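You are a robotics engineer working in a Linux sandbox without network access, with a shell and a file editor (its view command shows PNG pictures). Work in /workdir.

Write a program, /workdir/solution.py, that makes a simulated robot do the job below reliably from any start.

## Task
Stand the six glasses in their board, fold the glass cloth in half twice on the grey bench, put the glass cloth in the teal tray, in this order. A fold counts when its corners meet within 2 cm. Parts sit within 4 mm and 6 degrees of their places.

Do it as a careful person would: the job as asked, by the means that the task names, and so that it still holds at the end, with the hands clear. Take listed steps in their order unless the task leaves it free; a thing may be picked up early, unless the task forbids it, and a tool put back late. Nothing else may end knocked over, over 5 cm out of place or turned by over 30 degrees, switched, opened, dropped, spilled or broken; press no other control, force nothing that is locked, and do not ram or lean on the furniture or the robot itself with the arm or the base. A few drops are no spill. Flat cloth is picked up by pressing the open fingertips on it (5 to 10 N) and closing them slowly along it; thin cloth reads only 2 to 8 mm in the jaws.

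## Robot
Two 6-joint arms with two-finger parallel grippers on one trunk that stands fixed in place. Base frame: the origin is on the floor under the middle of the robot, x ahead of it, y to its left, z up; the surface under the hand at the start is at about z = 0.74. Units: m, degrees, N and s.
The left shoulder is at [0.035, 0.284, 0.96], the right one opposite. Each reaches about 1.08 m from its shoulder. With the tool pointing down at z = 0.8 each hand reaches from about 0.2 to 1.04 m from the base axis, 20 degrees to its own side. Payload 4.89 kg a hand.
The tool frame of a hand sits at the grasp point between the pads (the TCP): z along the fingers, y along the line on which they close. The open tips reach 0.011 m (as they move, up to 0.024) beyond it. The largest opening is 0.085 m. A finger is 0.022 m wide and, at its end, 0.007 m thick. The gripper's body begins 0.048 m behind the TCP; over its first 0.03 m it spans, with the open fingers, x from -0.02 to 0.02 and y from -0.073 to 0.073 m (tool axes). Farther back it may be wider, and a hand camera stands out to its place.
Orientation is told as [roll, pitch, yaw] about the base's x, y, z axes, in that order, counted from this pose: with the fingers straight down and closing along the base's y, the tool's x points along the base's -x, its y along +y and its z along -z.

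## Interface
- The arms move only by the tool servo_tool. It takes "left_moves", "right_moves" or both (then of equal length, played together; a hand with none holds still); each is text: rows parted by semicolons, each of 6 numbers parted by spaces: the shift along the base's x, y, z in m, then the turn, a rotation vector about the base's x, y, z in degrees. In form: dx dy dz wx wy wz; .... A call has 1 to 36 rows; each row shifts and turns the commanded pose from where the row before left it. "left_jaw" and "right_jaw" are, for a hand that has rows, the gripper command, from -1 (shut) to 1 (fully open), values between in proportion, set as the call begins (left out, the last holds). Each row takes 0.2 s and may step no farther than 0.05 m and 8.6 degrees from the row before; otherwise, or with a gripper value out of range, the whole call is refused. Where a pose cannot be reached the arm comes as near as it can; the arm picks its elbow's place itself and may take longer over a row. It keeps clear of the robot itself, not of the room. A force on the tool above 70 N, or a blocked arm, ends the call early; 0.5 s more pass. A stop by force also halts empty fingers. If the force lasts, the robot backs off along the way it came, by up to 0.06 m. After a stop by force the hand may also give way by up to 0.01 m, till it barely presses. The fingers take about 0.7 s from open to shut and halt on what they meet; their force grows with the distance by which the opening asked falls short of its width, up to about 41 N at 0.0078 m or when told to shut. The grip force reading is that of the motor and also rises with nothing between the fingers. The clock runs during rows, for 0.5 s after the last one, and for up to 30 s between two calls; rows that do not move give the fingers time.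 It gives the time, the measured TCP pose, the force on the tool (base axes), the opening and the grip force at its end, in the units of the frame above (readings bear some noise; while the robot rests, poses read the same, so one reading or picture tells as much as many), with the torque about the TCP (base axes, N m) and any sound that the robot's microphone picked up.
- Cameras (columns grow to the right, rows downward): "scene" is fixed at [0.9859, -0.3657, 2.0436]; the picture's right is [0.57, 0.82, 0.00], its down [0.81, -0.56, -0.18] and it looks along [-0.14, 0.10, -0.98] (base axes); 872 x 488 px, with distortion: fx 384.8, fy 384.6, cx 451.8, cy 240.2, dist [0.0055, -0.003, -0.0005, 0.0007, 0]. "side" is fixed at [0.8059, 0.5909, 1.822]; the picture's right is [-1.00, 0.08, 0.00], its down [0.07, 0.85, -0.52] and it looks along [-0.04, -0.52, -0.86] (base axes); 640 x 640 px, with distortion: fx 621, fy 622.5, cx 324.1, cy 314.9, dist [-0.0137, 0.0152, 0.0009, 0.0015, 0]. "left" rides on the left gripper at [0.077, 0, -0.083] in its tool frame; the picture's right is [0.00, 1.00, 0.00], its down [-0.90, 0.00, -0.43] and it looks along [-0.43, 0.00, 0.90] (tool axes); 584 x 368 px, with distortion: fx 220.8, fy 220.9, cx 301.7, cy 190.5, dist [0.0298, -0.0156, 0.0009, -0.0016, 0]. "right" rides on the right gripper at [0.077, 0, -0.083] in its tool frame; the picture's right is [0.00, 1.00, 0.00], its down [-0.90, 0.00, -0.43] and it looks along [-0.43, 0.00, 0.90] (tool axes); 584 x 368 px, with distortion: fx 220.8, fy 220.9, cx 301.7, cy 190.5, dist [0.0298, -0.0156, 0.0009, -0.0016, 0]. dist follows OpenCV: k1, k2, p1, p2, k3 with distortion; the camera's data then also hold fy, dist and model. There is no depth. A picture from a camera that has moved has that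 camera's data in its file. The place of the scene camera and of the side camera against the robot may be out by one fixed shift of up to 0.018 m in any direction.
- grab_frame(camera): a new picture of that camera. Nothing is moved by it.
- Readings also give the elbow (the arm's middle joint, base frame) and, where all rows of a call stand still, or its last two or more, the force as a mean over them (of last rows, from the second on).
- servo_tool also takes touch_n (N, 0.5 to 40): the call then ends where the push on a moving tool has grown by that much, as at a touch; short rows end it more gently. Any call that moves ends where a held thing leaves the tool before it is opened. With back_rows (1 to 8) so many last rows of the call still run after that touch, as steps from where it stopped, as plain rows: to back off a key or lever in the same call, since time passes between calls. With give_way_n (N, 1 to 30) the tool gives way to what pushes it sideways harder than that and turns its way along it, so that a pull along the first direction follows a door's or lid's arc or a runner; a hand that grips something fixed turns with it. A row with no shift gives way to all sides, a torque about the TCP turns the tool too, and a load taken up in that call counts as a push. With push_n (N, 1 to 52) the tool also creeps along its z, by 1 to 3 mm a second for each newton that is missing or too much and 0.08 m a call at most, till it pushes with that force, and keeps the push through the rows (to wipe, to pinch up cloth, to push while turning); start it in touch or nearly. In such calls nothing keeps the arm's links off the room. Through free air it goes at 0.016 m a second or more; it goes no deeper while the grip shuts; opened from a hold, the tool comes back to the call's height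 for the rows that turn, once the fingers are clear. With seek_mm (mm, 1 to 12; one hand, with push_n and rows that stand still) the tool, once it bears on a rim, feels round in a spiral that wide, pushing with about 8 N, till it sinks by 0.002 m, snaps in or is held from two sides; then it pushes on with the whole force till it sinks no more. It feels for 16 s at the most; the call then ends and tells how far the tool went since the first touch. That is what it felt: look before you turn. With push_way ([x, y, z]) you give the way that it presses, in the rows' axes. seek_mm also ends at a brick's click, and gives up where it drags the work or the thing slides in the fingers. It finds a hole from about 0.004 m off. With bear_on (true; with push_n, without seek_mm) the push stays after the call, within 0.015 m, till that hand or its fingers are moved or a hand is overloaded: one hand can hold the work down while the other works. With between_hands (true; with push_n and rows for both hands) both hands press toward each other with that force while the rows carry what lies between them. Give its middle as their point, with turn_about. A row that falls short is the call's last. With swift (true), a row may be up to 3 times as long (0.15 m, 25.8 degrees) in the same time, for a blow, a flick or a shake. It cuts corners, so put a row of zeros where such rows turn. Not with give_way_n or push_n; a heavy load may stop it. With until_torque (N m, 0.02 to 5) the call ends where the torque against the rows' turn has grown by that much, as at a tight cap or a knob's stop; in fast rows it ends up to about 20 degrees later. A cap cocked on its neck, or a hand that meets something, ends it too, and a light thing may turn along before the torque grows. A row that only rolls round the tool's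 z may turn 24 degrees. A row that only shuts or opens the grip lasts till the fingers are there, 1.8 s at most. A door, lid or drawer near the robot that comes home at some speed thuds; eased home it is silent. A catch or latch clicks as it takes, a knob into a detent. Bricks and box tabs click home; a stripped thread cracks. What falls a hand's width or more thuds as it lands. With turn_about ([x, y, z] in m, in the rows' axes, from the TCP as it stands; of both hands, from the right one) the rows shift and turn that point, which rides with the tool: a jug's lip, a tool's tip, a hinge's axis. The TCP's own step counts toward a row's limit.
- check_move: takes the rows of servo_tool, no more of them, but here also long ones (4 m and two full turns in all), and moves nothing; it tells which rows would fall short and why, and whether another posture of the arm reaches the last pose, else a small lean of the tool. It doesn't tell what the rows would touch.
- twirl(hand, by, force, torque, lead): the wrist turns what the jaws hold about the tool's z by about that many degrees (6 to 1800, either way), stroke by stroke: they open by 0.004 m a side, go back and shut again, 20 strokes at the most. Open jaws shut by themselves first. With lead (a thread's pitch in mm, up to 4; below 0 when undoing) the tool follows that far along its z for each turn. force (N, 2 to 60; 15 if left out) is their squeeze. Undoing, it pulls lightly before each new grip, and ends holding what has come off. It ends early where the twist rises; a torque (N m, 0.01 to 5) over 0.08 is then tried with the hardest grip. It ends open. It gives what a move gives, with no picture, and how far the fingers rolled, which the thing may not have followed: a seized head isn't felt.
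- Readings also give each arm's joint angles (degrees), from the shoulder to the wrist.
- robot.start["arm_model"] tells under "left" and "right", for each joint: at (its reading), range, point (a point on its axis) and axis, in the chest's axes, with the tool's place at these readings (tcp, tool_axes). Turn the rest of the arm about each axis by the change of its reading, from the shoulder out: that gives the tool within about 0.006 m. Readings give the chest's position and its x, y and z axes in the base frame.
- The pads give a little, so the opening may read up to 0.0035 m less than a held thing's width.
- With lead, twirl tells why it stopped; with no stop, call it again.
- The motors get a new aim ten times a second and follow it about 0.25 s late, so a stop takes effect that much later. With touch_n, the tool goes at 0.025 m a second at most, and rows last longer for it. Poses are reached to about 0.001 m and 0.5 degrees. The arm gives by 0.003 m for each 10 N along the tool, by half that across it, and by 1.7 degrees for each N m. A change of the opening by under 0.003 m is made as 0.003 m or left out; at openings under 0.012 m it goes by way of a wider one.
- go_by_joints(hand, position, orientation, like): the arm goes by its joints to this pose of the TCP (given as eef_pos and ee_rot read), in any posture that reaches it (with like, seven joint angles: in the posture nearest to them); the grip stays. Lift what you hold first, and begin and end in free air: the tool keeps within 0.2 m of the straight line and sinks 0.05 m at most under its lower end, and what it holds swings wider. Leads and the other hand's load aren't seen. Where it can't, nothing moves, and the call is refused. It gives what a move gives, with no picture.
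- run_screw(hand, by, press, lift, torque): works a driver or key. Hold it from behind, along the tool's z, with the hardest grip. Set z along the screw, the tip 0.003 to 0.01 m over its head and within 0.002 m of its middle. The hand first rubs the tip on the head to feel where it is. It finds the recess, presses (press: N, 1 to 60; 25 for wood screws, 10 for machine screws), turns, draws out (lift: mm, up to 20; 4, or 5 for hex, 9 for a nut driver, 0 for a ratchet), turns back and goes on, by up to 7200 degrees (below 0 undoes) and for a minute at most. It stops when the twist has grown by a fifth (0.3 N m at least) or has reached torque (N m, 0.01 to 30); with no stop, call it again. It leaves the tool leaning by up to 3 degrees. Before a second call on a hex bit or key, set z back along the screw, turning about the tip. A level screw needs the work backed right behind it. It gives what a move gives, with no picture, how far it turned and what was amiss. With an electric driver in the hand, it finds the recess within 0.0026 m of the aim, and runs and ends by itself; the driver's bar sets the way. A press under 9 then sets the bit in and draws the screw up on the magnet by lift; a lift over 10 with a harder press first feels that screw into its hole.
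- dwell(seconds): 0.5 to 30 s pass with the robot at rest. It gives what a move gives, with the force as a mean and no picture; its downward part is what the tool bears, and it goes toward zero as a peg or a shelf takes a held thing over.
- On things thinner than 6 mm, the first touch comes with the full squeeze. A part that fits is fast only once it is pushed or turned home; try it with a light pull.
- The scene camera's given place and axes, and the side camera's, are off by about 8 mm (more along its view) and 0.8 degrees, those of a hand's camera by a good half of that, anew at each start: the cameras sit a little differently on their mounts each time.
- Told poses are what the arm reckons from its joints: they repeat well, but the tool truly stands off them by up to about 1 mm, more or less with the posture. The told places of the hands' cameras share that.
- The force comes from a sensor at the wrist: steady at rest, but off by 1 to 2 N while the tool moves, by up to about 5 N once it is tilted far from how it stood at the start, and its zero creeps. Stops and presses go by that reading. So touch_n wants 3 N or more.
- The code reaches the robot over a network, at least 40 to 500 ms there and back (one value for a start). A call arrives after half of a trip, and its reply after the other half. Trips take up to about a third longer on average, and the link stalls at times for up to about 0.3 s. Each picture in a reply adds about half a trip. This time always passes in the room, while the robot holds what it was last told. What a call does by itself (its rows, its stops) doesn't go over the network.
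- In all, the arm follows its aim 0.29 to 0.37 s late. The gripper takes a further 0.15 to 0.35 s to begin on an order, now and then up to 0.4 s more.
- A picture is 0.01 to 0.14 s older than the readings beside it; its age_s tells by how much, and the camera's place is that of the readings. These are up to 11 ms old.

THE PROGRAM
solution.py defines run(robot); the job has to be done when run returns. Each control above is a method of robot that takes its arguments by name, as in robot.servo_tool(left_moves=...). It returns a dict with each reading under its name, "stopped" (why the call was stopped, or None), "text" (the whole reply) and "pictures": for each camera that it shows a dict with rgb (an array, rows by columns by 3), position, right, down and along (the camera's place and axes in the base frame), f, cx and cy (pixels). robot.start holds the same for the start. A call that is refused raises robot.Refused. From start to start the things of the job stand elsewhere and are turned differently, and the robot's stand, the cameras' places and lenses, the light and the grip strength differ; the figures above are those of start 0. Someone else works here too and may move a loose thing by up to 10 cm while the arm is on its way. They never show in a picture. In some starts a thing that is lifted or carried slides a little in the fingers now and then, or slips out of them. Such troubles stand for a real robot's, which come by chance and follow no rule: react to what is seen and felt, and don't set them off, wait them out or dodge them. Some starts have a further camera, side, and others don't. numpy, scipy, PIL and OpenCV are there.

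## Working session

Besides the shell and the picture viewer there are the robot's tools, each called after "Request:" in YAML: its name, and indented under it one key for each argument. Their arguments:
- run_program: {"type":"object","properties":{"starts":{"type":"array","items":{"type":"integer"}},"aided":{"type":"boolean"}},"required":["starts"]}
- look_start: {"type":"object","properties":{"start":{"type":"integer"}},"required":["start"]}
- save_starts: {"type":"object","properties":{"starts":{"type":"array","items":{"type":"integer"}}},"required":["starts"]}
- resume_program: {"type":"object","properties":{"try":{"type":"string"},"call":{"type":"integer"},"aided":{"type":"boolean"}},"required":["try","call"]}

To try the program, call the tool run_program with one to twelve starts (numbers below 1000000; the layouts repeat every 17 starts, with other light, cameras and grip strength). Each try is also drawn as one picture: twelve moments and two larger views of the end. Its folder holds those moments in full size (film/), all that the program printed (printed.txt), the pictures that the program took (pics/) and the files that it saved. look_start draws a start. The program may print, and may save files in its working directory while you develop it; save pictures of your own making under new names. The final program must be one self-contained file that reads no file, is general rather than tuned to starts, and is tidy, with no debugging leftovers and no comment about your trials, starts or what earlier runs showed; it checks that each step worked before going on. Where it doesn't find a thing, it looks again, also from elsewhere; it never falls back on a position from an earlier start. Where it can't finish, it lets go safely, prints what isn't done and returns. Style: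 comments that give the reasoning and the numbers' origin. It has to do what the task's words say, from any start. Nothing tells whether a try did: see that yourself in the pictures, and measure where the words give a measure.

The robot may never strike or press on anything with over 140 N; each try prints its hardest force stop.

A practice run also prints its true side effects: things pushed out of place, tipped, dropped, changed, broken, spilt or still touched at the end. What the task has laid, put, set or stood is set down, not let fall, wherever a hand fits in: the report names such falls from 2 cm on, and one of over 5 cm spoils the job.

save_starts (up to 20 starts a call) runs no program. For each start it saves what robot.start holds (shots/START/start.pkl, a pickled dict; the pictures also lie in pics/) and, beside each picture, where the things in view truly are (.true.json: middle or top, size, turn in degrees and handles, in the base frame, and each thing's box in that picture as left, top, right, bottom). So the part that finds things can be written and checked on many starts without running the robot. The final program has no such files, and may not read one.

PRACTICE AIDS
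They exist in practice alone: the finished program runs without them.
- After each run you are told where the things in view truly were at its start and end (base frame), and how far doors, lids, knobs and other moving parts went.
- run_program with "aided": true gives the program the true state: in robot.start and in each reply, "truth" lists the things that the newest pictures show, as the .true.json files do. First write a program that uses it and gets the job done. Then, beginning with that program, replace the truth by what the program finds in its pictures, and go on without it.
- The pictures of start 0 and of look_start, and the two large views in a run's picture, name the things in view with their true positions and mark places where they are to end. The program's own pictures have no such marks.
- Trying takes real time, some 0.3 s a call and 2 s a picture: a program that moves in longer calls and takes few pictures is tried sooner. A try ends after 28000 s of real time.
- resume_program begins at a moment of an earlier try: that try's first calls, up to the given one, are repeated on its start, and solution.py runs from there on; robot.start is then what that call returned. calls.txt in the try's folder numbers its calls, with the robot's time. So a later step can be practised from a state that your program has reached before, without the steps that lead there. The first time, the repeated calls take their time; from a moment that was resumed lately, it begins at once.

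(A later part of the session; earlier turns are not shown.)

```bash
cd /workdir; cat src/10_core.py
```

```text
import itertools
import math

import cv2
import numpy as np
from scipy import ndimage
from scipy.optimize import least_squares
from scipy.spatial.transform import Rotation

HANDS = ("left", "right")
SIDE = {"left": 1.0, "right": -1.0}
OTHER = {"left": "right", "right": "left"}

# From the robot's description.
TOP = 0.74                                  # the bench top
OPEN = 0.085                                # the largest opening
TOOL_DOWN = np.diag([-1.0, 1.0, -1.0])      # the tool's axes with the fingers straight down
CAMERA = np.array([0.077, 0.0, -0.083])     # a hand's camera in the tool's axes

# The things of the job, as measured.
BENCH = (0.70, 1.20)
BOARD = (0.196, 0.132, 0.02)
HOLE_PITCH, HOLE_DEPTH = 0.064, 0.014
GLASS_HEIGHT, RIM_RADIUS, FOOT_RADIUS = 0.06, 0.02275, 0.017
TRAY = (0.30, 0.23, 0.025)
TRAY_FLOOR = TOP + 0.004
LONG, SHORT = 0.432, 0.294                  # the cloth's sides
CHECK = 0.049                               # the pitch of its red lines; one lies on each middle line
FIRST_LINE = LONG / 2 - 4 * CHECK           # from a short hem to the line next to it


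class Trouble(Exception):
    """A step that cannot be done; the text says why."""


class Mishap(Exception):
    """A step that went wrong and can be tried anew."""


# ---------------------------------------------------------------- geometry

def norm(v):
    return float(np.linalg.norm(v))


def unit(v):
    v = np.asarray(v, float)
    return v / max(norm(v), 1e-9)


def heading(degrees):
    return np.array([math.cos(math.radians(degrees)), math.sin(math.radians(degrees))])


def bearing(v):
    return math.degrees(math.atan2(v[1], v[0]))


def across(v):
    return np.array([-v[1], v[0]])


def turned(v, degrees):
    return norm(v) * heading(bearing(v) + degrees)


def wrap(degrees, period=360.0):
    return (degrees + period / 2) % period - period / 2


def nearest_turn(degrees, near, period=360.0):
    return near + wrap(degrees - near, period)


def at(xy, z):
    """Points of the plane (one or many) lifted to height z."""
    xy = np.asarray(xy, float)[..., :2]
    return np.concatenate([xy, np.broadcast_to(np.asarray(z, float), xy.shape[:-1])[..., None]], -1)


def rectangle(place, size):
    """Corners, counter-clockwise, of a rectangle at (x, y, bearing of its first side)."""
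    signs = np.array([(1, 1), (-1, 1), (-1, -1), (1, -1)]) * np.array(size[:2]) / 2
    along = heading(place[2])
    return np.asarray(place[:2]) + signs[:, :1] * along + signs[:, 1:] * across(along)


# A hand's pose is six numbers: the TCP, the lean (the way in which the fingers swing out of the
# vertical, as long as its angle in degrees) and the yaw. The yaw is not wrapped, so it tells which way
# round to turn. The jaws close across heading(yaw), and the camera sits on the side of -heading(yaw).

def pose(xy, z, yaw=0.0, lean=(0.0, 0.0)):
    return np.array([xy[0], xy[1], z, lean[0], lean[1], yaw], float)


def swing(lean):
    """The rotation that swings a downward axis out by a lean."""
    return Rotation.from_rotvec([lean[1], -lean[0], 0.0], degrees=True)


def turn_of(p):
    return swing(p[3:5]) * Rotation.from_euler("z", p[5], degrees=True)


def axes(p):
    """The tool's axes (columns) at a pose."""
    return turn_of(p).as_matrix() @ TOOL_DOWN


def shifted(p, xy=(0.0, 0.0), up=0.0):
    return p + np.array([xy[0], xy[1], up, 0, 0, 0])


def raised(p, up):
    return shifted(p, up=up)


def pitch_of(p):
    """How far the fingers swing away from the camera's side."""
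    return float(p[3:5] @ heading(p[5]))


def placed(point, in_tool, yaw, lean):
    """The pose that brings a point of the tool to a point of the room."""
    p = pose(point, point[2], yaw, lean)
    p[:3] -= axes(p) @ np.asarray(in_tool, float)
    return p


def tip_reach(opening):
    """How far the fingertips stand beyond the TCP: they swing forward as they close (measured by touch)."""
    return float(np.interp(opening, [0, 0.02, 0.043, 0.066, OPEN], [0.024, 0.0236, 0.0217, 0.017, 0.011]))


def finger_boxes(opening):
    """Both fingers as boxes (ranges of x, y, z) in the tool's axes; the links are judged from pictures."""
    half, end = opening / 2, tip_reach(opening)
    finger = [((-0.011, 0.011), (half - 0.001, half + 0.008), (end - 0.015, end)),
              ((-0.012, 0.012), (half - 0.001, half + 0.013), (end - 0.038, end - 0.015)),
              ((-0.016, 0.016), (half - 0.001, half + 0.024), (end - 0.055, end - 0.038)),
              ((-0.020, 0.020), (half - 0.003, half + 0.034), (end - 0.075, end - 0.055))]
    return finger + [(x, (-y[1], -y[0]), z) for x, y, z in finger]


# ---------------------------------------------------------------- the arms

class Linkage:
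    """Reach of one arm in the posture that it starts in, from the link lengths in arm_model."""

    def __init__(self, hand, start):
        model = start["arm_model"][hand]
        points = np.array(model["point"]) + start["chest position"]
        self.side = SIDE[hand]
        self.base = points[0]
        lift_axis = np.array(model["axis"][1])
        upper = points[3] - points[1]
        self.span = norm(upper - lift_axis * (upper @ lift_axis)) + norm(points[4] - points[3])
        self.offset = abs((points[5] - self.base) @ lift_axis)
        to_tcp = np.array(model["tcp"]) + start["chest position"] - points[5]
        self.tool = abs(to_tcp @ np.array(model["axis"][6]))
        self.knuckle = math.sqrt(to_tcp @ to_tcp - self.tool ** 2)

    def outward(self, xy):
        return unit(np.asarray(xy)[:2] - self.base[:2])

    def reaches(self, p, spare=0.01):
        """True if the elbow stays a little bent, the last joint within 170 of its 175 degrees, and the
        wrist (0.06 m thick from its middle) above the glasses."""
        z = axes(p)[:, 2]
        wrist = p[:3] - self.tool * z
        out = (wrist - self.base)[:2]
        turn = bearing(out) + self.side * math.degrees(math.asin(min(1.0, self.offset / norm(out))))
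        normal = at(across(heading(turn)), 0.0)
        joint = wrist - self.knuckle * unit(np.cross(z, normal)) + self.side * self.offset * normal
        return norm(joint - self.base) <= self.span - spare and abs(p[5] - turn) <= 170.0 and joint[2] >= TOP + 0.13

    def eased(self, point, in_tool, yaw, lean=(0.0, 0.0), most=50):
        """Like placed, with the fingers swung outward as far as it takes to reach; None if that fails."""
        for degrees in range(0, most + 1, 2):
            p = placed(point, in_tool, yaw, np.asarray(lean) + degrees * self.outward(point))
            if self.reaches(p, 0.015):
                return p
        return None


class Arms:
    """Moves both hands along way points and keeps the newest readings."""

    def __init__(self, robot):
        self.robot = robot
        self.reading = robot.start
        self.linkage = {h: Linkage(h, robot.start) for h in HANDS}
        self.aim = {h: np.zeros(6) for h in HANDS}
        self.resync()

    def measured(self, hand):
        turn = Rotation.from_euler("xyz", self.reading[hand + "_ee_rot"], degrees=True)
        down = turn.apply([0.0, 0.0, -1.0])
        lean = unit(down[:2]) * math.degrees(math.atan2(norm(down[:2]), -down[2]))
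        yaw = bearing((swing(lean).inv() * turn).apply([1.0, 0.0, 0.0]))
        place = self.reading[hand + "_eef_pos"]
        return pose(place, place[2], nearest_turn(yaw, self.aim[hand][5]), lean)

    def width(self, hand):
        return self.reading[hand + "_grip_width"]

    def force(self, hand):
        return np.array(self.reading.get(hand + "_mean force", self.reading[hand + "_contact_force"]))

    def resync(self, hands=HANDS):
        """Takes the resting pose in free air as the commanded one, so that errors do not add up."""
        for h in hands:
            self.aim[h] = self.measured(h)

    def go(self, ways, speed=0.23, opening=None, wait=0, ramp=1, **options):
        """Moves the hands through their way points together; returns why it was stopped, or None.

        ways maps a hand to one pose or a list of poses (lists of equal length). speed is in m/s,
        opening (m, by hand) is set as the move begins, wait adds so many rows at rest, and the speed
        builds up and dies down over ramp rows, which keeps what is carried from swinging.
        """
        tracks = {h: np.vstack([self.aim[h], np.reshape(w, (-1, 6))]) for h, w in ways.items()}
        # A row lasts 0.2 s and may hold 0.05 m and 8.6 degrees; 7 leaves room for turns about two axes.
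        legs = np.max([np.maximum(np.linalg.norm(np.diff(t[:, :3], axis=0), axis=1) / (0.2 * speed),
                                  np.linalg.norm(np.diff(t[:, 3:], axis=0), axis=1) / 7.0)
                       for t in tracks.values()], axis=0)
        knots = np.concatenate([[0.0], np.cumsum(legs + 1e-9)])
        pace = np.ones(0)
        while pace.sum() < knots[-1] - 1e-6:
            row = np.arange(1, len(pace) + 2)
            pace = np.minimum(1.0, np.minimum(row, row[::-1]) / (ramp + 1))
        marks = np.concatenate([[0.0], np.cumsum(pace) / max(pace.sum(), 1e-9) * knots[-1],
                                [knots[-1]] * (wait if len(pace) else max(wait, 1))])
        poses = {h: np.stack([np.interp(marks, knots, t[:, k]) for k in range(6)], 1) for h, t in tracks.items()}
        jaws = {h + "_jaw": float(np.clip(2 * w / OPEN - 1, -1, 1)) for h, w in (opening or {}).items()}
        for first in range(0, len(marks) - 1, 36):
            part = {h: p[first:first + 37] for h, p in poses.items()}
            rows = {h + "_moves": self.rows(p) for h, p in part.items()}
            try:
                self.reading = self.robot.servo_tool(**rows, **jaws, **options)
            except self.robot.Refused as refusal:
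                raise Mishap("a move was refused: %s" % refusal) from None
            stopped = self.reading["stopped"] or ("out of reach" in self.reading["text"] and "an arm fell short") or None
            for h, p in part.items():
                self.aim[h] = p[-1].copy()
                if stopped or "push_n" in options:
                    # The robot has put the commanded pose where the tool got to, less the arm's give
                    # of 0.3 mm for each newton.
                    self.aim[h][:3] = self.measured(h)[:3]
                    self.aim[h][2] -= 0.0003 * max(0.0, self.force(h)[2])
                    if stopped and np.ptp(p[:, 3:], axis=0).max() > 0.1:
                        self.aim[h][5] = self.yaw_after_stop(h, p)
                        self.aim[h][3:] = self.measured(h)[3:]
            if stopped:
                return stopped
            jaws = {}
        return None

    def yaw_after_stop(self, hand, poses):
        """The yaw of the row that a stopped hand got to, which tells the whole turns in its reading."""
        now = self.measured(hand)
        return min(poses[:, 5], key=lambda yaw: abs(wrap(yaw - now[5])))

    @staticmethod
    def rows(poses):
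        steps = [np.r_[b[:3] - a[:3], (turn_of(b) * turn_of(a).inv()).as_rotvec(degrees=True)]
                 for a, b in zip(poses, poses[1:])]
        return ";".join(" ".join("%.6f" % v for v in step) for step in steps)

    def grip(self, opening, wait=4, **options):
        """Sets the opening of the hands named, at rest."""
        return self.go({h: self.aim[h] for h in opening}, opening=opening, wait=wait, **options)

    def travel(self, goals, opening=None, clear=TOP + 0.12):
        """Takes empty hands to poses: first up to the height that clears everything, last down."""
        if not goals:
            return

        def lifted(hand, p):
            higher = self.linkage[hand].eased(at(p, clear), (0, 0, 0), p[5], p[3:5]) if p[2] < clear else None
            return p if higher is None else higher

        ways = {h: [lifted(h, self.aim[h]), lifted(h, p), p] for h, p in goals.items()}
        stopped = self.go(ways, opening=opening, wait=1)
        self.resync(goals)
        if stopped:
            raise Mishap("an arm was stopped on its way: " + stopped)

    def park(self, hands=HANDS):
        """Draws the hands back to their own sides, short of the bench and out of the other's way."""
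        self.travel({h: pose((0.40, 0.42 * SIDE[h]), TOP + 0.30) for h in hands})
```

```bash
cd /workdir; cat src/30_bench.py src/50_sheet.py
```

```text
# ---------------------------------------------------------------- what is on the bench

def box_vertices(place, size):
    corners = rectangle(place, size)
    return np.vstack([at(corners, TOP), at(corners, TOP + size[2])])


def holes_of(place):
    along = heading(place[2])
    return [place[:2] + HOLE_PITCH * (i * along + j * across(along)) for i in (-1, 0, 1) for j in (-0.5, 0.5)]


def circle(radius):
    return radius * np.array([heading(a) for a in range(0, 360, 12)])


def wooden(view):
    return view.yellow


def teal(view):
    return -view.red


def glassy(view):
    return -view.yellow


def fit_board(views, guess, reaches=(16, 8, 4, 3)):
    return fit_outline(views, lambda p: box_vertices(p, BOARD), guess, (0.02, 0.02, 8.0), wooden, 0.2, reaches)


def glass_vertices(middle, lean=(0.0, 0.0), part=1.0):
    """A glass, or that part of it next to the rim, as a cone: by its middle and the way its mouth leans."""
    cone = np.vstack([at(circle(RIM_RADIUS), GLASS_HEIGHT / 2),
                      at(circle(RIM_RADIUS + part * (FOOT_RADIUS - RIM_RADIUS)), GLASS_HEIGHT * (0.5 - part))])
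    return middle + swing(-np.asarray(lean)).apply(cone)


def fit_rim(views, xy, foot=TOP, span=0.0):
    """A standing glass within span of xy, by its top quarter: lower down the wall mirrors the bench."""
    collar = glass_vertices((0.0, 0.0, foot + GLASS_HEIGHT / 2), part=0.25)
    xy = xy + best_shift(views, collar + at(xy, 0.0), glassy, span)[1][:2]
    return fit_outline(views, lambda p: collar + at(p, 0.0), xy, (0.02, 0.02), glassy, 0.03, (5, 3))


class Bench:
    """Where the bench's edges, the board and the tray are, and maps of what lies between them."""

    def __init__(self, arms, eyes):
        self.arms, self.eyes = arms, eyes
        self.grid = Grid((0.25, -0.85), (1.35, 0.8), 0.004)
        self.edge = self.left = self.board = self.tray = None

    def survey(self):
        """The first look round: finds the furniture, then how each camera truly sits on its mount."""
        views = []
        for aside in (0.28, 0.18, 0.38):
            views += self.overview(HANDS, aside)
            if self.find_edges(views) and self.find_board(views) and self.find_tray(views):
                break
        else:
            raise Trouble("the bench, the board and the tray were not all found")
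        self.arms.park(["left"])
        self.tray = self.calibrate("right", views, self.tray, TRAY, teal, 0.3)
        self.arms.park(["right"])
        self.board = self.calibrate("left", views, self.board, BOARD, wooden, 0.2)
        self.find_edges(views)

    def overview(self, hands, aside=0.28):
        """Pictures from 0.45 m up, each hand over its own half of the bench, near and far."""
        views = []
        for x in (0.57, 0.9):
            self.arms.travel({h: self.eyes.viewpoint(h, (x, aside * SIDE[h], TOP), 0.45, 0.0, (12.0, 0.0))
                              for h in hands}, {h: OPEN for h in hands})
            views += [self.eyes.look(h) for h in hands]
        return views

    def calibrate(self, hand, overviews, place, size, tint_of, distance):
        """Fits a camera's mount and a box's place together, to views of the box from all round."""
        views = [view for view in overviews if view.hand == hand]

        def body(numbers):
            self.eyes.mount[hand] = numbers[3:]
            for view in views:
                view.set_mount(numbers[3:])
            return box_vertices(numbers[:3], size)

        for _ in range(2):
            for farther, yaw in ((1.0, 80.0), (1.5, 10.0), (1.1, -40.0), (1.0, -110.0)):
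                views.append(self.eyes.look_at(hand, at(place, TOP + size[2]), distance * farther, yaw))
            # The description gives a hand's camera 4 to 5 mm and about half a degree of error.
            numbers, share = fit_outline(views, body, np.r_[place, np.zeros(6)],
                                         [0.02, 0.02, 8.0] + [0.004] * 3 + [0.008] * 3, tint_of, 0.2, (16, 8, 4, 3))
            print("calibrated", hand, numbers, share)  # DEV
            if share > 0.7:
                return numbers[:3]
            views = self.overview([hand])
            place = self.find_rectangle(views, tint_of, size)
            if place is None:
                break
        raise Trouble("the %s camera could not be calibrated" % hand)

    def find_edges(self, views):
        """The bench's near and left edges: where the dark floor ends. The robot stands square to it."""
        light, seen = self.grid.mosaic(views, lambda v: v.light, TOP, lambda v: v.unhidden)
        x, y = self.grid.xy[:, 0, 0], self.grid.xy[0, :, 1]
        seen = ndimage.minimum_filter(seen, 7)

        def strongest(axis, sign, ticks, strip):
            slope = np.where(seen, sign * ndimage.gaussian_filter(light, 1.0, order=(1 - axis, axis)), 0.0)
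            profile = np.median(np.compress(strip, slope, 1 - axis), 1 - axis) * (ticks > 0.3) * (ticks < 0.75)
            k = int(np.argmax(profile))
            if profile[k] < 0.015:
                return None
            return float(np.average(ticks[k - 2:k + 3], weights=np.maximum(profile[k - 2:k + 3], 0.0)))

        self.edge = strongest(0, 1, x, np.abs(y) < 0.4) or self.edge
        if self.edge is not None:
            self.left = strongest(1, -1, y, (x > self.edge + 0.05) & (x < self.edge + 0.45)) or self.left
        return self.edge is not None and self.left is not None

    def top(self, margin=0.008, grid=None):
        """The cells of the bench top, but for a margin along its blurred edges."""
        middle = (self.edge + BENCH[0] / 2, self.left - BENCH[1] / 2, 0.0)
        return (grid or self.grid).fill(rectangle(middle, np.array(BENCH) - 2 * margin))

    def find_rectangle(self, views, tint_of, size):
        """The place of a box that is strongly tinted and has none of that tint round it, or None."""
        evidence, seen = self.grid.mosaic(views, lambda v: np.clip(tint_of(v) / 0.1 - 3, -1, 1), TOP + size[2])
        evidence = np.where(self.top() & seen, evidence, -1.0)
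        stamp = Grid((-0.224, -0.224), (0.226, 0.226), self.grid.cell)
        best = (0.0, None)
        for angle in range(-90, 90, 3):
            inside = stamp.fill(rectangle((0, 0, angle), size))
            ring = stamp.fill(rectangle((0, 0, angle), np.array(size) + 0.05)) & ~inside
            score = cv2.filter2D(evidence, -1, (inside / inside.sum() - ring / ring.sum()) / 2)
            if score.max() > best[0]:
                best = (score.max(), np.r_[self.grid.peak(score), angle])
        print("rectangle %.2f" % best[0])  # DEV
        # 1 is a perfect match; bare bench gives 0, and the board with all its glasses 0.3 to 0.5.
        if best[0] < 0.15:
            return None
        return fit_outline(views, lambda p: box_vertices(p, size), best[1], (0.02, 0.02, 8.0), tint_of, 0.2, (8, 4))[0]

    def find_board(self, views):
        self.board = self.find_rectangle(views, wooden, BOARD)
        return self.board is not None

    def find_tray(self, views):
        self.tray = self.find_rectangle(views, teal, TRAY)
        return self.tray is not None

    def check_tray(self):
        """Looks at the tray again, as it may have been moved."""
        view = self.eyes.look_at("right", at(self.tray, TOP), 0.36, 0.0)
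        place, share = fit_outline([view], lambda p: box_vertices(p, TRAY), self.tray, (0.02, 0.02, 8.0), teal, 0.2, (16, 8, 4))
        print("  tray", place - self.tray, share)  # DEV
        if share < 0.6:
            place = self.find_rectangle([view] + self.overview(["right"]), teal, TRAY)
        if place is None:
            raise Trouble("the tray was not found")
        self.tray = place

    def in_tray(self, points):
        """The share of the points that lie within the tray."""
        return np.mean(self.grid.read(self.grid.fill(rectangle(self.tray, TRAY)), points) > 0.5)

    def glass_spots(self, views):
        """Places on the bench that are bluer than what is round them, as a glass is; the clearest first."""
        def bluish(view):
            return np.clip(-view.yellow, -0.01, 0.1) * (ndimage.minimum_filter(view.red, 7) > -0.25)

        # The tray and the wall behind it are bluish too, so the search ends there.
        tint = self.grid.mosaic(views, bluish, TOP + 0.04)[0] * self.top(0.0) * (self.grid.xy[..., 1] > self.tray[1])
        score = ndimage.gaussian_filter(tint, 2.5) - ndimage.gaussian_filter(tint, 8.0)
        spots = []
        # From straight above a glass scores only about 0.02; bare bench stays under 0.007.
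        while score.max() > 0.009 and len(spots) < 12:
            spots.append(self.grid.peak(score))
            score[np.linalg.norm(self.grid.xy - spots[-1], axis=2) < 0.045] = 0.0
        return spots

    def cloth_map(self, views, grid, z, overhang=True):
        """How much each cell looks like cloth (0 to 1), and which cells were seen."""
        def creamy(view):
            # Where the picture is burnt out the tint is lost; nothing but the cloth is that light.
            return np.maximum(np.clip(view.yellow / 0.115, 0.0, 1.0), (view.rgb.max(2) > 248) & (view.light > 1.2))

        likeness, seen = grid.mosaic(views, creamy, z)
        counts = on_top = self.top(0.008, grid)
        if overhang:
            # Cloth may hang a little over the near edge; the floor that is seen there is mostly dim.
            before = self.top(-0.042, grid) & (grid.xy[..., 0] < self.edge + 0.012)
            counts = on_top | (before & (grid.mosaic(views, lambda view: view.light, z)[0] > 0.7))
        return likeness * counts * ~grid.fill(rectangle(self.board, np.array(BOARD) + 0.03)), seen | ~on_top


def largest_patch(mask):
    labels, count = ndimage.label(mask)
    if not count:
        return mask
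    return ndimage.binary_fill_holes(labels == 1 + np.argmax(np.bincount(labels.ravel())[1:]))


# ---------------------------------------------------------------- the cloth's shape

def red_line(view, p):
    """The shift that brings a hand's fingertips at a pose sideways onto the nearest red line."""
    along = heading(p[5])
    shifts = np.arange(-CHECK / 2, CHECK / 2, 0.0005)[:, None] * across(along)
    points = (p[:3] + axes(p)[:, 2] * tip_reach(0.0))[:2] + shifts[:, None] + np.linspace(-0.022, 0.006, 15)[:, None] * along
    pixels = view.project(at(points, TOP + 0.002))
    valid = view.sample(view.clear, pixels) > 0.99
    red = np.sum(valid * view.sample(view.red, pixels), axis=1) / np.maximum(valid.sum(1), 3)
    print("  aim %.1f" % (1000 * shifts[np.argmax(ndimage.gaussian_filter1d(red, 2.0))] @ across(along)), end="")  # DEV
    return shifts[np.argmax(ndimage.gaussian_filter1d(red, 2.0))]


class Sheet:
    """The cloth as it lies, seen from above. `along` is its long way, `deep` its short way."""

    def __init__(self, bench, views, around, height=0.003, overhang=True):
        self.z = TOP + height
        self.grid = grid = Grid(np.asarray(around) - 0.36, np.asarray(around) + 0.36, 0.0015)
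        self.red = grid.mosaic(views, lambda view: view.red, self.z)[0]
        # The red lines are darker than the ground by about half their tint; without that, the shading is left.
        self.shade = grid.mosaic(views, lambda view: np.log(view.rgb[..., 0] + 4.0), self.z)[0] + 0.5 * self.red
        likeness, seen = bench.cloth_map(views, grid, self.z, overhang)
        self.mask = largest_patch(ndimage.binary_opening(ndimage.gaussian_filter(likeness, 1.0) > 0.5))
        self.area = self.mask.sum() * grid.cell ** 2
        if self.area < 0.004:
            raise Mishap("the cloth is not where it was expected")
        self.inside = grid.depth(self.mask)
        self.whole = seen[(self.inside < 0) & (self.inside > -0.006)].mean() > 0.95
        contours = cv2.findContours(self.mask.astype(np.uint8), cv2.RETR_EXTERNAL, cv2.CHAIN_APPROX_NONE)[0]
        self.outline = max(contours, key=len)[:, 0, ::-1] * grid.cell + grid.low
        middle, size, turn = cv2.minAreaRect((self.outline * 1000).astype(np.float32))
        self.middle, self.length = np.array(middle) / 1000, max(size) / 1000
        self.deep = heading(wrap(turn + 90 * (size[0] > size[1]), 180.0))       # away from the robot
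        self.along = across(self.deep)

    def reach(self, starts, way):
        """How far it is from points to the outline in a direction; 0 for points that are off the cloth."""
        steps = np.arange(0.0, 0.5, 0.0005)
        depths = self.grid.read(self.inside, np.asarray(starts)[..., None, :] + steps[:, None] * way, -1.0)
        return steps[np.argmax(depths < 0, axis=-1)]

    def sides(self, way, marks, middle=None):
        """Where the outline lies before and behind the middle in a direction, at marks across that direction."""
        starts = (self.middle if middle is None else middle) + np.asarray(marks)[:, None] * across(way)
        return -self.reach(starts, -way), self.reach(starts, way)

    def farthest(self, way):
        return self.outline[np.argmax(self.outline @ way)]

    def near(self, point, radius):
        return self.grid.xy[self.mask & (np.linalg.norm(self.grid.xy - point, axis=2) < radius)]

    def angle_at(self, tip, radius):
        return 360.0 * len(self.near(tip, radius)) * self.grid.cell ** 2 / (math.pi * radius ** 2)

    def hold_at(self, tip):
        """The place nearest to a corner that has room for both fingertips (25 mm), and the bearings of its hems."""
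        inward = unit(self.near(tip, 0.06).mean(0) - tip)
        spots = tip + np.arange(0.026, 0.052, 0.001)[:, None] * inward
        spot = spots[np.argmax(np.minimum(self.grid.read(self.inside, spots), 0.025))]
        return spot, [bearing(inward) - 45, bearing(inward) + 45]

    def corners(self):
        """Tips of the outline with how far each is from a right angle (degrees), the best first."""
        def angles(count):
            before, after = (np.roll(self.outline, k, axis=0) - self.outline for k in (count, -count))
            inward = self.grid.read(self.inside, self.outline + (before + after) / 3) > 0
            cosine = np.sum(before * after, 1) / np.maximum(np.linalg.norm(before, axis=1) * np.linalg.norm(after, axis=1), 1e-9)
            return np.where(inward, np.degrees(np.arccos(np.clip(cosine, -1, 1))), 180.0)

        # Judged by arms of 2.5 and 5 cm; blur rounds the short ones.
        sharpness = (angles(15) + angles(30)) / 2
        found = []
        while sharpness.min() < 170 and len(found) < 8:
            tip = self.outline[np.argmin(sharpness)]
            k = np.argmin(sharpness)
            found.append(((abs(angles(15)[k] - 95) + abs(angles(30)[k] - 90)) / 2, tip))
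            sharpness[np.linalg.norm(self.outline - tip, axis=1) < 0.05] = 180.0
        return sorted(found, key=lambda f: f[0])

    def long_edge(self):
        """The corners of a long edge of a cloth that lies more than half open, or None; the best comes first.

        A pleat may kink the edge by 4 cm, and a corner that a hand has left is seldom quite square.
        """
        tips = [(miss, tip) for miss, tip in self.corners() if miss < 35] if self.area > 0.53 * LONG * SHORT else []
        edges = []
        for (miss, a), (other_miss, b) in itertools.combinations(tips, 2):
            off_outline = np.abs(self.grid.read(self.inside, np.linspace(a, b, 30))).max()
            if miss < 20 and abs(norm(a - b) - LONG) < 0.03 and off_outline < 0.045 and abs(unit(a - b)[1]) > 0.5:
                # The edge nearer to the robot has trailed, so its corners are the less likely to be turned over.
                edges.append((miss + other_miss + 100 * (a[0] + b[0]), a, b))
        return min(edges, key=lambda edge: edge[0])[1:] if edges else None

    def top_flap(self):
        """The long edge of the upper flap of a cloth that lies folded on its diagonal, or None.

        The flaps are two right triangles, which overlap in the middle. Their red lines run 22 degrees apart,
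        and the lines seen in the overlap are those of the upper one.
        """
        ends = [self.farthest(np.array([0.0, side])) for side in (1.0, -1.0)]
        along, middle = unit(ends[0] - ends[1]), (ends[0] + ends[1]) / 2
        trailing = across(along)
        edges = []
        for side, far_end in zip((1.0, -1.0), ends[::-1]):
            half = self.outline[side * (self.outline - middle) @ along > 0.02]
            edges.append((half[np.argmax(half @ (trailing + 0.3 * side * along))], far_end))
        notch = (edges[0][0] + edges[1][0]) / 2 - 0.085 * trailing
        overlap = self.grid.fill(np.array([notch, middle + 0.16 * along + 0.03 * trailing, middle - 0.16 * along + 0.03 * trailing]))
        slope = (ndimage.gaussian_filter(self.red, 1.3, order=(1, 0))
                 + 1j * ndimage.gaussian_filter(self.red, 1.3, order=(0, 1)))
        # Four times the angle makes both sets of lines of a flap point the same way.
        lines = np.sum((slope ** 4 / (np.abs(slope) ** 2 + 1e-12))[overlap & (self.inside > 0.01)])
        agreement = [math.cos(np.angle(lines) - 4 * math.radians(bearing(tip - end))) for tip, end in edges]
        tip, end = edges[int(np.argmax(agreement))]
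        print("  flaps", np.round(edges, 3).tolist(), np.round(agreement, 2), "%.3f" % norm(tip - end), self.angle_at(tip, 0.05))  # DEV
        return (tip, end) if LONG - 0.07 < norm(tip - end) < LONG + 0.03 else None

    def middle_line(self):
        """If the cloth lies open: a point of its long middle line 3 cm inside each end. Else None.

        They are measured from the near edge, which trailed and so lies clean; the far one may be turned over.
        """
        marks = np.linspace(-0.19, 0.19, 20)
        near, far = self.sides(self.deep, marks)
        slope, offset = np.polyfit(marks, near, 1)
        deep = unit(self.deep - slope * self.along)
        line = self.middle + offset * self.deep + SHORT / 2 * deep
        right, left = self.sides(across(deep), np.linspace(-0.03, 0.13, 9), line)
        crooked = np.abs(near - offset - slope * marks).max()
        print("  flat? crooked %.3f depth %.3f..%.3f width" % (crooked, (far - near).min(), (far - near).max()), (left - right).round(3))  # DEV
        if crooked > 0.011 or (far - near).min() < 0.22 or np.abs(left - right - LONG).max() > 0.016:
            return None
        spots = [line + (ends[1:3].mean() - 0.03 * side) * across(deep) for ends, side in ((left, 1), (right, -1))]
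        return [spot + (SHORT / 2 + self.sides(deep, np.linspace(-0.012, 0.012, 7), spot)[0].mean()) * deep for spot in spots]

    def oversize(self, way, size, breadth):
        """How far the layers of a fold stand out beyond each other in a direction, going by its outline."""
        before, behind = self.sides(way, np.linspace(-0.5, 0.5, 13) * (breadth - 0.04))
        over = behind - before - size - 0.005       # blur and the cloth's thickness add 5 mm
        print("  oversize", (1000 * over).round().astype(int))  # DEV
        return max(over.max(), -np.median(over))

    def top_corner(self, end, side, guess=None):
        """Where the top layer of a fold has its corner, going by its red lines; end and side are the ways in
        which its short and its long hem face. The outline does not tell, as it may be that of any layer."""
        if guess is None:
            tip = self.middle + np.median(self.sides(end, np.linspace(-0.04, 0.04, 9))[1]) * end
            guess = tip + (SHORT / 2 - np.median(self.reach(tip - np.linspace(0.07, 0.13, 7)[:, None] * end, -side))) * side
        shifts = np.arange(-CHECK / 2, CHECK / 2, 0.0005)

        def best(way, lines, other):
            points = guess + (shifts[:, None] - lines)[..., None, None] * way - np.linspace(0.04, 0.1, 21)[:, None] * other
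            on_cloth = self.grid.read(self.inside, points) > 0.004
            red = np.sum(on_cloth * self.grid.read(self.red, points), axis=(1, 2)) / np.maximum(on_cloth.sum((1, 2)), 21)
            return shifts[np.argmax(ndimage.gaussian_filter1d(red, 3.0))] * way

        return guess + best(end, [FIRST_LINE, FIRST_LINE + CHECK], side) + best(side, [CHECK], end)

    def is_smooth(self, corner, end, side):
        """False if a corner has flopped back: it brings red between the lines, and throws a shadow."""
        marks = np.arange(0.012, 0.11, 0.002)
        points = corner - marks[:, None, None] * end - marks[:, None] * side
        inside = self.grid.read(self.inside, points)
        red = self.grid.read(ndimage.gaussian_filter(self.red, 1.0), points)
        off_line = np.minimum(np.abs(wrap(marks - FIRST_LINE, CHECK))[:, None], np.abs(wrap(marks, CHECK)))
        between, on_line = (inside > 0.005) & (off_line > 0.0115), (inside > 0.005) & (off_line < 0.0011)
        ground, line = np.median(red[between]), np.median(ndimage.maximum_filter(red, 7)[on_line])
        stray = (red[between].max() - ground) / (line - ground)
        shade = ndimage.gaussian_filter(self.shade, 1.3)
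        dark = self.grid.read(ndimage.grey_closing(shade, 11) - shade, points)[(inside > 0.012) & (marks[:, None] > 0.036)].max()
        print("  stray %.2f dark %.2f" % (stray, dark))  # DEV
        # Flat cloth reads up to 0.4 and 0.12, a flap about 0.9 and 0.2.
        return stray < 0.6 and dark < 0.155
```

```bash
cd /workdir; cat dev/x_f3.py dev/cdev.py dev/aid.py dev/state.py dev/x.py dev/quiet.py dev/build.sh; ls runs 2>/dev/null | tail -5; ls
```

```text
def run(robot):
    robot,A,E,B,resumed=setup(robot)
    A.aim['left'][5]=nearest_turn(A.aim['left'][5],0); A.aim['right'][5]=nearest_turn(A.aim['right'][5],0)
    try:
        C=Cloth(A,E,B); C.folds=1; C.beginnings=1; c=_true(C); C.laid_at=(c[:,:2].mean(0)+(0.07,0),(0.17,0.43))
        for k in range(6):
            sh=C.find(); f=C.next_step(sh); print('STEP',robot.n,f and f.__name__)
            if f is None or C.folds==0: break
            f(sh)
    except (Trouble,Mishap) as e: print('TROUBLE',e)
    print('done',robot.n,robot.t)

def spread_of(C): return 1000*max(norm(C[i]-C[j]) for i in range(4) for j in range(i))
def _dev(self,tag,cam='scene',line=None,centre=None):
    r=self.arms.robot
    if tag not in ('found','partly','line','centre'): r.grab_frame(camera=cam)
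    c=r.T['glass cloth']; C=np.array(c['own_corners']); extra={k:v for k,v in c.items() if k not in('name','centre','corners','own_corners','lies_open','top_z','box')}
    if spread_of(C)<80:
        D=np.round((C-C.mean(0))*1000).astype(int); txt='x%s y%s z%s 3D %.0f 2D %.0f at %s'%(D[:,0],D[:,1],D[:,2],spread_of(C),spread_of(C[:,:2]),C.mean(0).round(3))
    elif norm(C[0]-C[3])<0.05 or norm(C[0]-C[1])<0.05:
        k=[(0,3),(1,2)] if norm(C[0]-C[3])<0.05 else [(0,1),(3,2)]
        txt='gaps '+' '.join(str(np.round(1000*(C[a]-C[b])*np.sign(C[a,2]-C[b,2]+1e-9)).astype(int))+'@'+str(C[a,:2]) for a,b in k)
    else: txt=str(C.tolist())
    if line is not None:
        near=C[np.argsort(C[:,0])[:2],:2]; near=near[np.argsort(-near[:,1])]; a=unit(near[0]-near[1]); d=-across(a)
        txt='err across/along '+' '.join(str(np.round(1000*np.array([(p-n)@d-SHORT/2,abs((p-n)@a)-0.03]),1)) for p,n in zip(line,near))
    if centre is not None:
        k=np.argsort(C[:,1]); a=unit(C[k[2:],:2].mean(0)-C[k[:2],:2].mean(0)); txt='err along %.1f across %.1f'%(1000*(centre-C[:,:2].mean(0))@a,1000*(centre-C[:,:2].mean(0))@-across(a)-73.5)
    print('[%d t=%.0f real=%.0f] %s'%(r.n,r.t,time.time()-r.t0,tag),txt,'open',c['lies_open'],'top',c['top_z'],extra or '')
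Cloth.dev=_dev
def setup(robot):
    """survey, or the state of the run that is resumed"""
    robot=Spy(robot); A=Arms(robot); E=Eyes(A); B=Bench(A,E)
    if robot.t<1: B.survey(); print(B.edge,B.left,robot.t); return robot,A,E,B,False
    robot.grab_frame(camera='scene'); t=robot.T['linen tray']['top']
    s=min(STATE.values(),key=lambda s:norm(np.array(s['tray'][:2])-t[:2]))
    E.mount={h:np.array(m) for h,m in s['mount'].items()}; E.grey={h:np.array(m,np.float32) for h,m in s['grey'].items()}
    B.board,B.tray,B.edge,B.left=np.array(s['board']),np.array(s['tray']),s['edge']-0.009,s['left']+0.009
    return robot,A,E,B,True
def _true(self,cam='scene'):
    r=self.arms.robot; r.grab_frame(camera=cam); return np.array(r.T['glass cloth']['own_corners'])
def _before(self,poses): self._c0=np.array(self.arms.robot.T['glass cloth']['own_corners'])
def _after(self,poses,opening,on_line):
    A=self.arms; txt=''
    if on_line: c=_true(self)
    for h,p in poses.items():
        txt+=' %s %.1f mm %.1f N'%(h,1000*A.width(h),A.force(h)[2])
        if on_line:
            n=across(heading(p[5])); o=(c[:,:2]-A.measured(h)[:2])@n; m=(c-self._c0)[:,:2]@n
            k=np.argsort(np.linalg.norm(c[:,:2]-p[:2],axis=1))[:2] if opening<0.044 else np.arange(4)
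            k=sorted(k,key=lambda i:(o[i]>0,c[i,2]))
            txt+=' true %s moved %s'%(np.round(1000*o[k]).astype(int),np.round(1000*m[k]).astype(int))
    print('  pinch w%.0f'%(1000*opening)+txt)
def _close(self):
    r=self.arms.robot; C=np.array(r.T['glass cloth']['own_corners']); self.eyes.look_at('right',C.mean(0),0.17,None); print('  close',r.n)
Cloth.dev_before,Cloth.dev_after,Cloth.dev_close=_before,_after,_close
_find=Cloth.find
def _bounded(self):
    r=self.arms.robot; self.t0=getattr(self,'t0',r.t); s=_find(self)
    if r.t-self.t0>BOUND+150*self.folds: raise Trouble('out of dev time')
    return s
Cloth.find=_bounded
BOUND=600

import time, json, pickle
np.set_printoptions(precision=4,suppress=True,linewidth=200)
class Spy:
    """dev only: passes calls on, keeps the truth, logs"""
    def __init__(s,r):
        s.r=r; s.start=r.start; s.Refused=r.Refused; s.T={}; s.last=[]; s.note(r.start); s.t0=time.time(); s.n=0; s.t=r.start.get('t') or 0
    def note(s,o):
        if o.get('truth'):
            s.last=o['truth']
            for t in o['truth']: s.T[t['name']]=t
    def __getattr__(s,n):
        f=getattr(s.r,n)
        def g(**k):
            o=f(**k); s.note(o); s.n+=1; s.t=o.get('t') or s.t
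            if o.get('stopped') and 'as much as was asked' not in o['stopped']: print('   [%d t=%.1f]'%(s.n,s.t),'STOP',o['stopped'][:90])
            snd=[l[:140] for l in o.get('text','').split('\n') if 'sound' in l or 'heard' in l or 'short' in l or 'could not' in l]
            if snd: print('   [%d]'%s.n,snd)
            return o
        return g
    def things(s,name): return [t for t in s.last if t['name']==name]
_look=Eyes.look
def _logged(self,hand):
    v=_look(self,hand); r=self.arms.robot
    with open('looks.jsonl','a') as f: f.write(json.dumps(dict(n=r.n,t=r.t,hand=hand,tool=v.tool.tolist(),opening=v.opening,mount=list(self.mount[hand]),grey=self.grey[hand].tolist(),truth=r.last))+'\n')
    return v
Eyes.look=_logged
STATE={'064_start88': {'mount': {'left': [0.0005999894251435796, 0.0008253751275405741, -0.002201661177164191, 0.005443622491688961, -0.004317475552819461, 0.010648581864011198], 'right': [-0.001010440925984504, 0.0033161677229682626, -0.006657360518779457, -0.0013279851984083096, 0.003178744742068416, -0.009670623673990485]}, 'grey': {'left': [1.0073919296264648, 0.9888201951980591, 1.0051443576812744], 'right': [1.0321569442749023, 0.9811217784881592, 0.9891143441200256]}, 'board': [0.916, 0.388, 165.0], 'tray': [0.8525, -0.3697, 21.0858], 'edge': 0.54, 'left': 0.5399999999999999}, '064_start101': {'mount': {'left': [-0.0002951244346577639, -0.001488217979619653, 0.005188785171519347, 0.007195518983545546, -0.006983337508744049, 0.011785813435429268], 'right': [-0.0017359849140802235, 0.005264063703338215, -0.017260142211727968, 0.005006637281040742, 0.0053128802225736755, 0.015282234710982188]}, 'grey': {'left': [1.0198681354522705, 0.9820341467857361, 0.999086320400238], 'right': [0.9978271722793579, 0.9834622144699097, 1.0199198722839355]},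 'board': [0.9, 0.047, 78.0], 'tray': [0.7243, -0.4835, 0.086], 'edge': 0.54, 'left': 0.43999999999999995}, '064_start89': {'mount': {'left': [-0.0018857222229746872, 6.1034764264206336e-05, 0.004033277682521987, -0.006163816937459665, 0.007016520257770733, 0.0044506317152689994], 'right': [-0.0024155962467916846, -0.0003333109469615993, -0.01155269867622992, -0.008100032566424522, 0.0043677969610031436, 0.005418130179200532]}, 'grey': {'left': [1.0074138641357422, 1.000775694847107, 0.992620587348938], 'right': [1.0092694759368896, 0.9992015361785889, 0.9931566119194031]}, 'board': [0.838, 0.305, -98.0], 'tray': [0.8117, -0.4417, 17.5412], 'edge': 0.54, 'left': 0.5399999999999999}, '064_start93': {'mount': {'left': [0.0035844964085182344, 0.001052283692248108, -0.00644098223961824, 0.00027640252316125854, -0.0008272758090139251, -0.003406179337413694], 'right': [-0.0014907136893676277, 0.0029002004547273672, 0.0010417858726449879, 0.0004351315540941265, 0.0009006814017028236, -0.0022223736093824513]}, 'grey': {'left': [0.974044144153595, 0.9994872808456421, 1.0279043912887573], 'right': [1.0589916706085205, 0.9923806190490723, 0.9519579410552979]}, 'board': [1.088, 0.204, 81.0], 'tray': [0.8179, -0.3445, -1.2037], 'edge': 0.5900000000000001, 'left': 0.5399999999999999}, '053_start75': {'mount': {'left': [-0.0011944778058311472, 0.0007126022885780995, 0.008701411327086817, -0.016291579657629306, 0.007239867635644319, -0.005527426781421264], 'right': [-0.0032649203800847394, 0.005991452274656448, -0.0004274453720899721, 0.0020604125851998974, 0.0063153798412929184, 0.006980955495412219]}, 'grey': {'left': [1.0305227041244507, 0.9952396154403687, 0.9743488430976868], 'right': [1.027529239654541, 0.9997507333755493, 0.9733971357345581]}, 'board': [0.876, 0.242, 19.0], 'tray':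 [0.7562, -0.402, -10.8896], 'edge': 0.44, 'left': 0.59}}
_sa=Glasses.stand_all
def _sa2(self): _sa(self); print('GLASSES',self.arms.robot.n)
Glasses.stand_all=_sa2
_run=run
def run(robot):
    r=Spy(robot); _run(r); print('done',r.n,r.t)

_print=print
def print(*a,**k):
    with open('log.txt','a') as f: _print(*a,**k,file=f)
    if a and str(a[0]).startswith(('done','TROUBLE','!','Stopped','Not done','Could')): _print(*a,**k)
#!/bin/bash
# build.sh extra.py : solution.py = library parts + extra
cd /workdir; cat src/[0-8]*.py "$@" > solution.py; python3 -m py_compile solution.py
072_start112
072_start114
072_start115
072_start117
072_start118
__pycache__
dev
log.txt
looks.jsonl
old
pics
runs
shots
solution.py
src
start0
```

```bash
cd /workdir; cat dev/mock3.py dev/lib.py dev/ed.py dev/six.py dev/pp.py
```

```text
"""dev: the second fold and the tray on the kinematic stand-in"""
import sys,re,runpy,os
os.chdir('/tmp'); src=open('/workdir/dev/mock.py').read().replace("runpy.run_path('/workdir/solution.py')['run'](Mock())","")
exec(src); G={}; exec(compile(open('/workdir/solution.py').read(),'solution.py','exec'),G); globals().update({k:v for k,v in G.items() if k[0]!='_'})
G['print']=lambda *a,**k:None; print=__builtins__.print
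sys.path.insert(0,'/workdir/dev'); import lay
Bench.cloth_map=lambda self,views,grid,z:(grid.fill(shape[0])*1.0,np.ones(grid.shape,bool))
Bench.find_rectangle=lambda s,*a:s.tray; G["BOUND"]=1e9
Cloth.bear_down=lambda *a:None; Arms.width=lambda self,h:max(0.005,self.reading[h+'_grip_width']); Cloth.dev=Cloth.dev_before=Cloth.dev_after=Cloth.dev_close=lambda *a,**k:None
Bench.cloth_map=lambda self,views,grid,z,overhang=True:(grid.fill(shape[0])*1.0*(overhang|self.top(0.008,grid)),np.ones(grid.shape,bool))
Sheet.top_corner=lambda s,end,side,guess=None:shape[0][np.argmax(shape[0]@(end+side))].copy(); Sheet.is_smooth=lambda *a:True
for s in range(17):
    r=Spy(Mock()); A=Arms(r); E=Eyes(A); B=Bench(A,E); L=lay.layout(s); B.board,B.tray,B.edge,B.left=L.board,L.tray,L.edge,L.left
    C=Cloth(A,E,B); m=np.array([B.edge+0.18,max(0.0,rectangle(B.tray,TRAY)[:,1].max()+0.24)]); shape=[rectangle((*m,90),(LONG,SHORT))]
    ends=[]; lane=C.lane; C.lane=lambda *a,**k:(ends.append(lane(*a,**k)),ends[-1])[1]
    def step():
        sh=C.find(); f=C.next_step(sh); print(f and f.__name__,end=' '); f and f(sh)
    try:
        C.fold_along(C.find()); e,f=ends[-1]; b=bearing(f)+90; m=(e['left']+e['right'])/2+(0.02-SHORT/4)*f
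        shape[0]=rectangle((*m,b),(LONG,SHORT/2+0.004)); print(s,'edge %.2f'%B.edge,m.round(3),end=' ')
        step(); m=m-LONG/4*heading(b)
        shape[0]=rectangle((*m,b),(LONG/2,SHORT/2+0.004)); step(); print(A.aim['left'][3:].round(),end=' ')
        shape[0]=rectangle((B.edge-0.022+SHORT/4,m[1],b),(LONG/2,SHORT/2+0.004)); step(); print(A.aim['right'].round(2),end=' ')
        shape[0]=rectangle(B.tray,(LONG/2,SHORT/2+0.004)); step(); print()
    except Mishap as e: print('MISHAP',e)
import glob,json,pickle,os,sys
_src=''.join(open(f).read() for f in sorted(glob.glob('/workdir/src/[0-8]*.py')))
open('/tmp/allsrc.py','w').write(_src); exec(compile(_src,'/tmp/allsrc.py','exec'))
np.set_printoptions(precision=4,suppress=True,linewidth=160)
def loadpic(f):
    p=json.load(open(f[:-4]+'.json')); p['rgb']=cv2.imread(f)[...,::-1].copy(); return p
def looks(run,mount=True,only=None):
    """views of a run, as the program saw them"""
    d=glob.glob('/workdir/runs/'+run)[0]; out=[]
    F={h:[f for f in sorted(glob.glob(d+'/pics/*_%s.png'%h),key=lambda x:int(os.path.basename(x).split('_')[0])) if '/000_' not in f] for h in HANDS}
    J=[json.loads(l) for l in open(d+'/looks.jsonl')]
    for h in HANDS:
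        P=np.array([json.load(open(f[:-4]+'.json'))['position'] for f in F[h]]); k=0
        for j in [j for j in J if j['hand']==h]:
            t=np.array(j['tool']); c=t[:3]+axes(t)@CAMERA
            while k<len(P)-1 and norm(P[k]-c)>0.014: k+=1
            j['file']=F[h][k]; k=min(k+1,len(P)-1)
    for j in J:
        if only is not None and j['n'] not in only: continue
        f=j['file']
        v=View(j['hand'],loadpic(f),np.array(j['tool']),j['opening'])
        if mount: v.set_mount(np.array(j['mount']))
        v.develop(np.array(j['grey'],np.float32)); v.j=j; v.file=f; v.n=j['n']; out.append(v)
    return out
def truth(s):
    T={}; G=[]
    for c in ('scene','side','left','right'):
        for t in json.load(open(f'/workdir/shots/{s%17}/pics/000_{c}.true.json'))['things']:
            if t['name']=='tasting glass':
                if t['centre'] not in G: G.append(t['centre'])
            else: T[t['name']]=t
    T['glasses']=np.array(G); return T
def save(f,img): cv2.imwrite('/workdir/pics/'+f,np.clip(img,0,255).astype(np.uint8)[...,::-1] if img.ndim==3 else np.clip(img,0,255).astype(np.uint8))
def tile(ims,cols):
    ims=[np.dstack([i]*3) if i.ndim==2 else i for i in ims]
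    H=max(i.shape[0] for i in ims); W=max(i.shape[1] for i in ims); rows=(len(ims)+cols-1)//cols
    M=np.zeros((rows*H,cols*W,3),np.float32)
    for k,i in enumerate(ims): M[k//cols*H:k//cols*H+i.shape[0],k%cols*W:k%cols*W+i.shape[1]]=i
    return M
def sub(f,a,b):
    f='/workdir/'+f; s=open(f).read(); assert s.count(a)==1,(f,s.count(a),a); open(f,'w').write(s.replace(a,b))
def between(f,a,b,new):
    f='/workdir/'+f; s=open(f).read(); i=s.index(a); j=s.index(b,i) if b else len(s); open(f,'w').write(s[:i]+new+s[j:])
"""six.py [n [hand]]: the last n hand pictures of the newest run, whole"""
import sys,glob; sys.path.insert(0,'/workdir/dev')
import cv2,numpy as np
from lib import *
d=sorted(glob.glob('/workdir/runs/*'))[-1] if len(sys.argv)<4 else glob.glob('/workdir/runs/'+sys.argv[3])[0]
n=int(sys.argv[1]) if len(sys.argv)>1 else 6; h=sys.argv[2] if len(sys.argv)>2 else 'right'
ims=[]
for f in sorted(glob.glob(d+'/pics/*%s.png'%h))[-n:]:
    im=cv2.imread(f)[...,::-1].astype(float)[:,100:500]
    im=np.ascontiguousarray(np.clip(255*(im/np.percentile(im,99))**0.8,0,255).astype(np.uint8)); cv2.putText(im,f.split('/')[-1][:-4],(5,20),0,0.6,(255,255,0),2); ims.append(im)
save('a.png',tile(ims,3))
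"""pp.py run n n n ... : the hand pictures of these calls"""
import sys; sys.path.insert(0,'/workdir/dev')
from lib import *
run=sys.argv[1]; ns=[int(a) for a in sys.argv[2:]]
V=looks(run,only=ns); ims=[]
for v in V:
    im=np.ascontiguousarray(np.clip(255*(v.rgb/np.percentile(v.rgb,98))**0.8,0,255).astype(np.uint8)); cv2.putText(im,'%s %d %s'%(run[-2:],v.n,v.hand),(5,20),0,0.6,(255,255,0),2); ims.append(im); print(v.n,v.file[-14:],v.tool.round(3))
save('a.png',tile(ims,3 if len(ims)>4 else 2))
```

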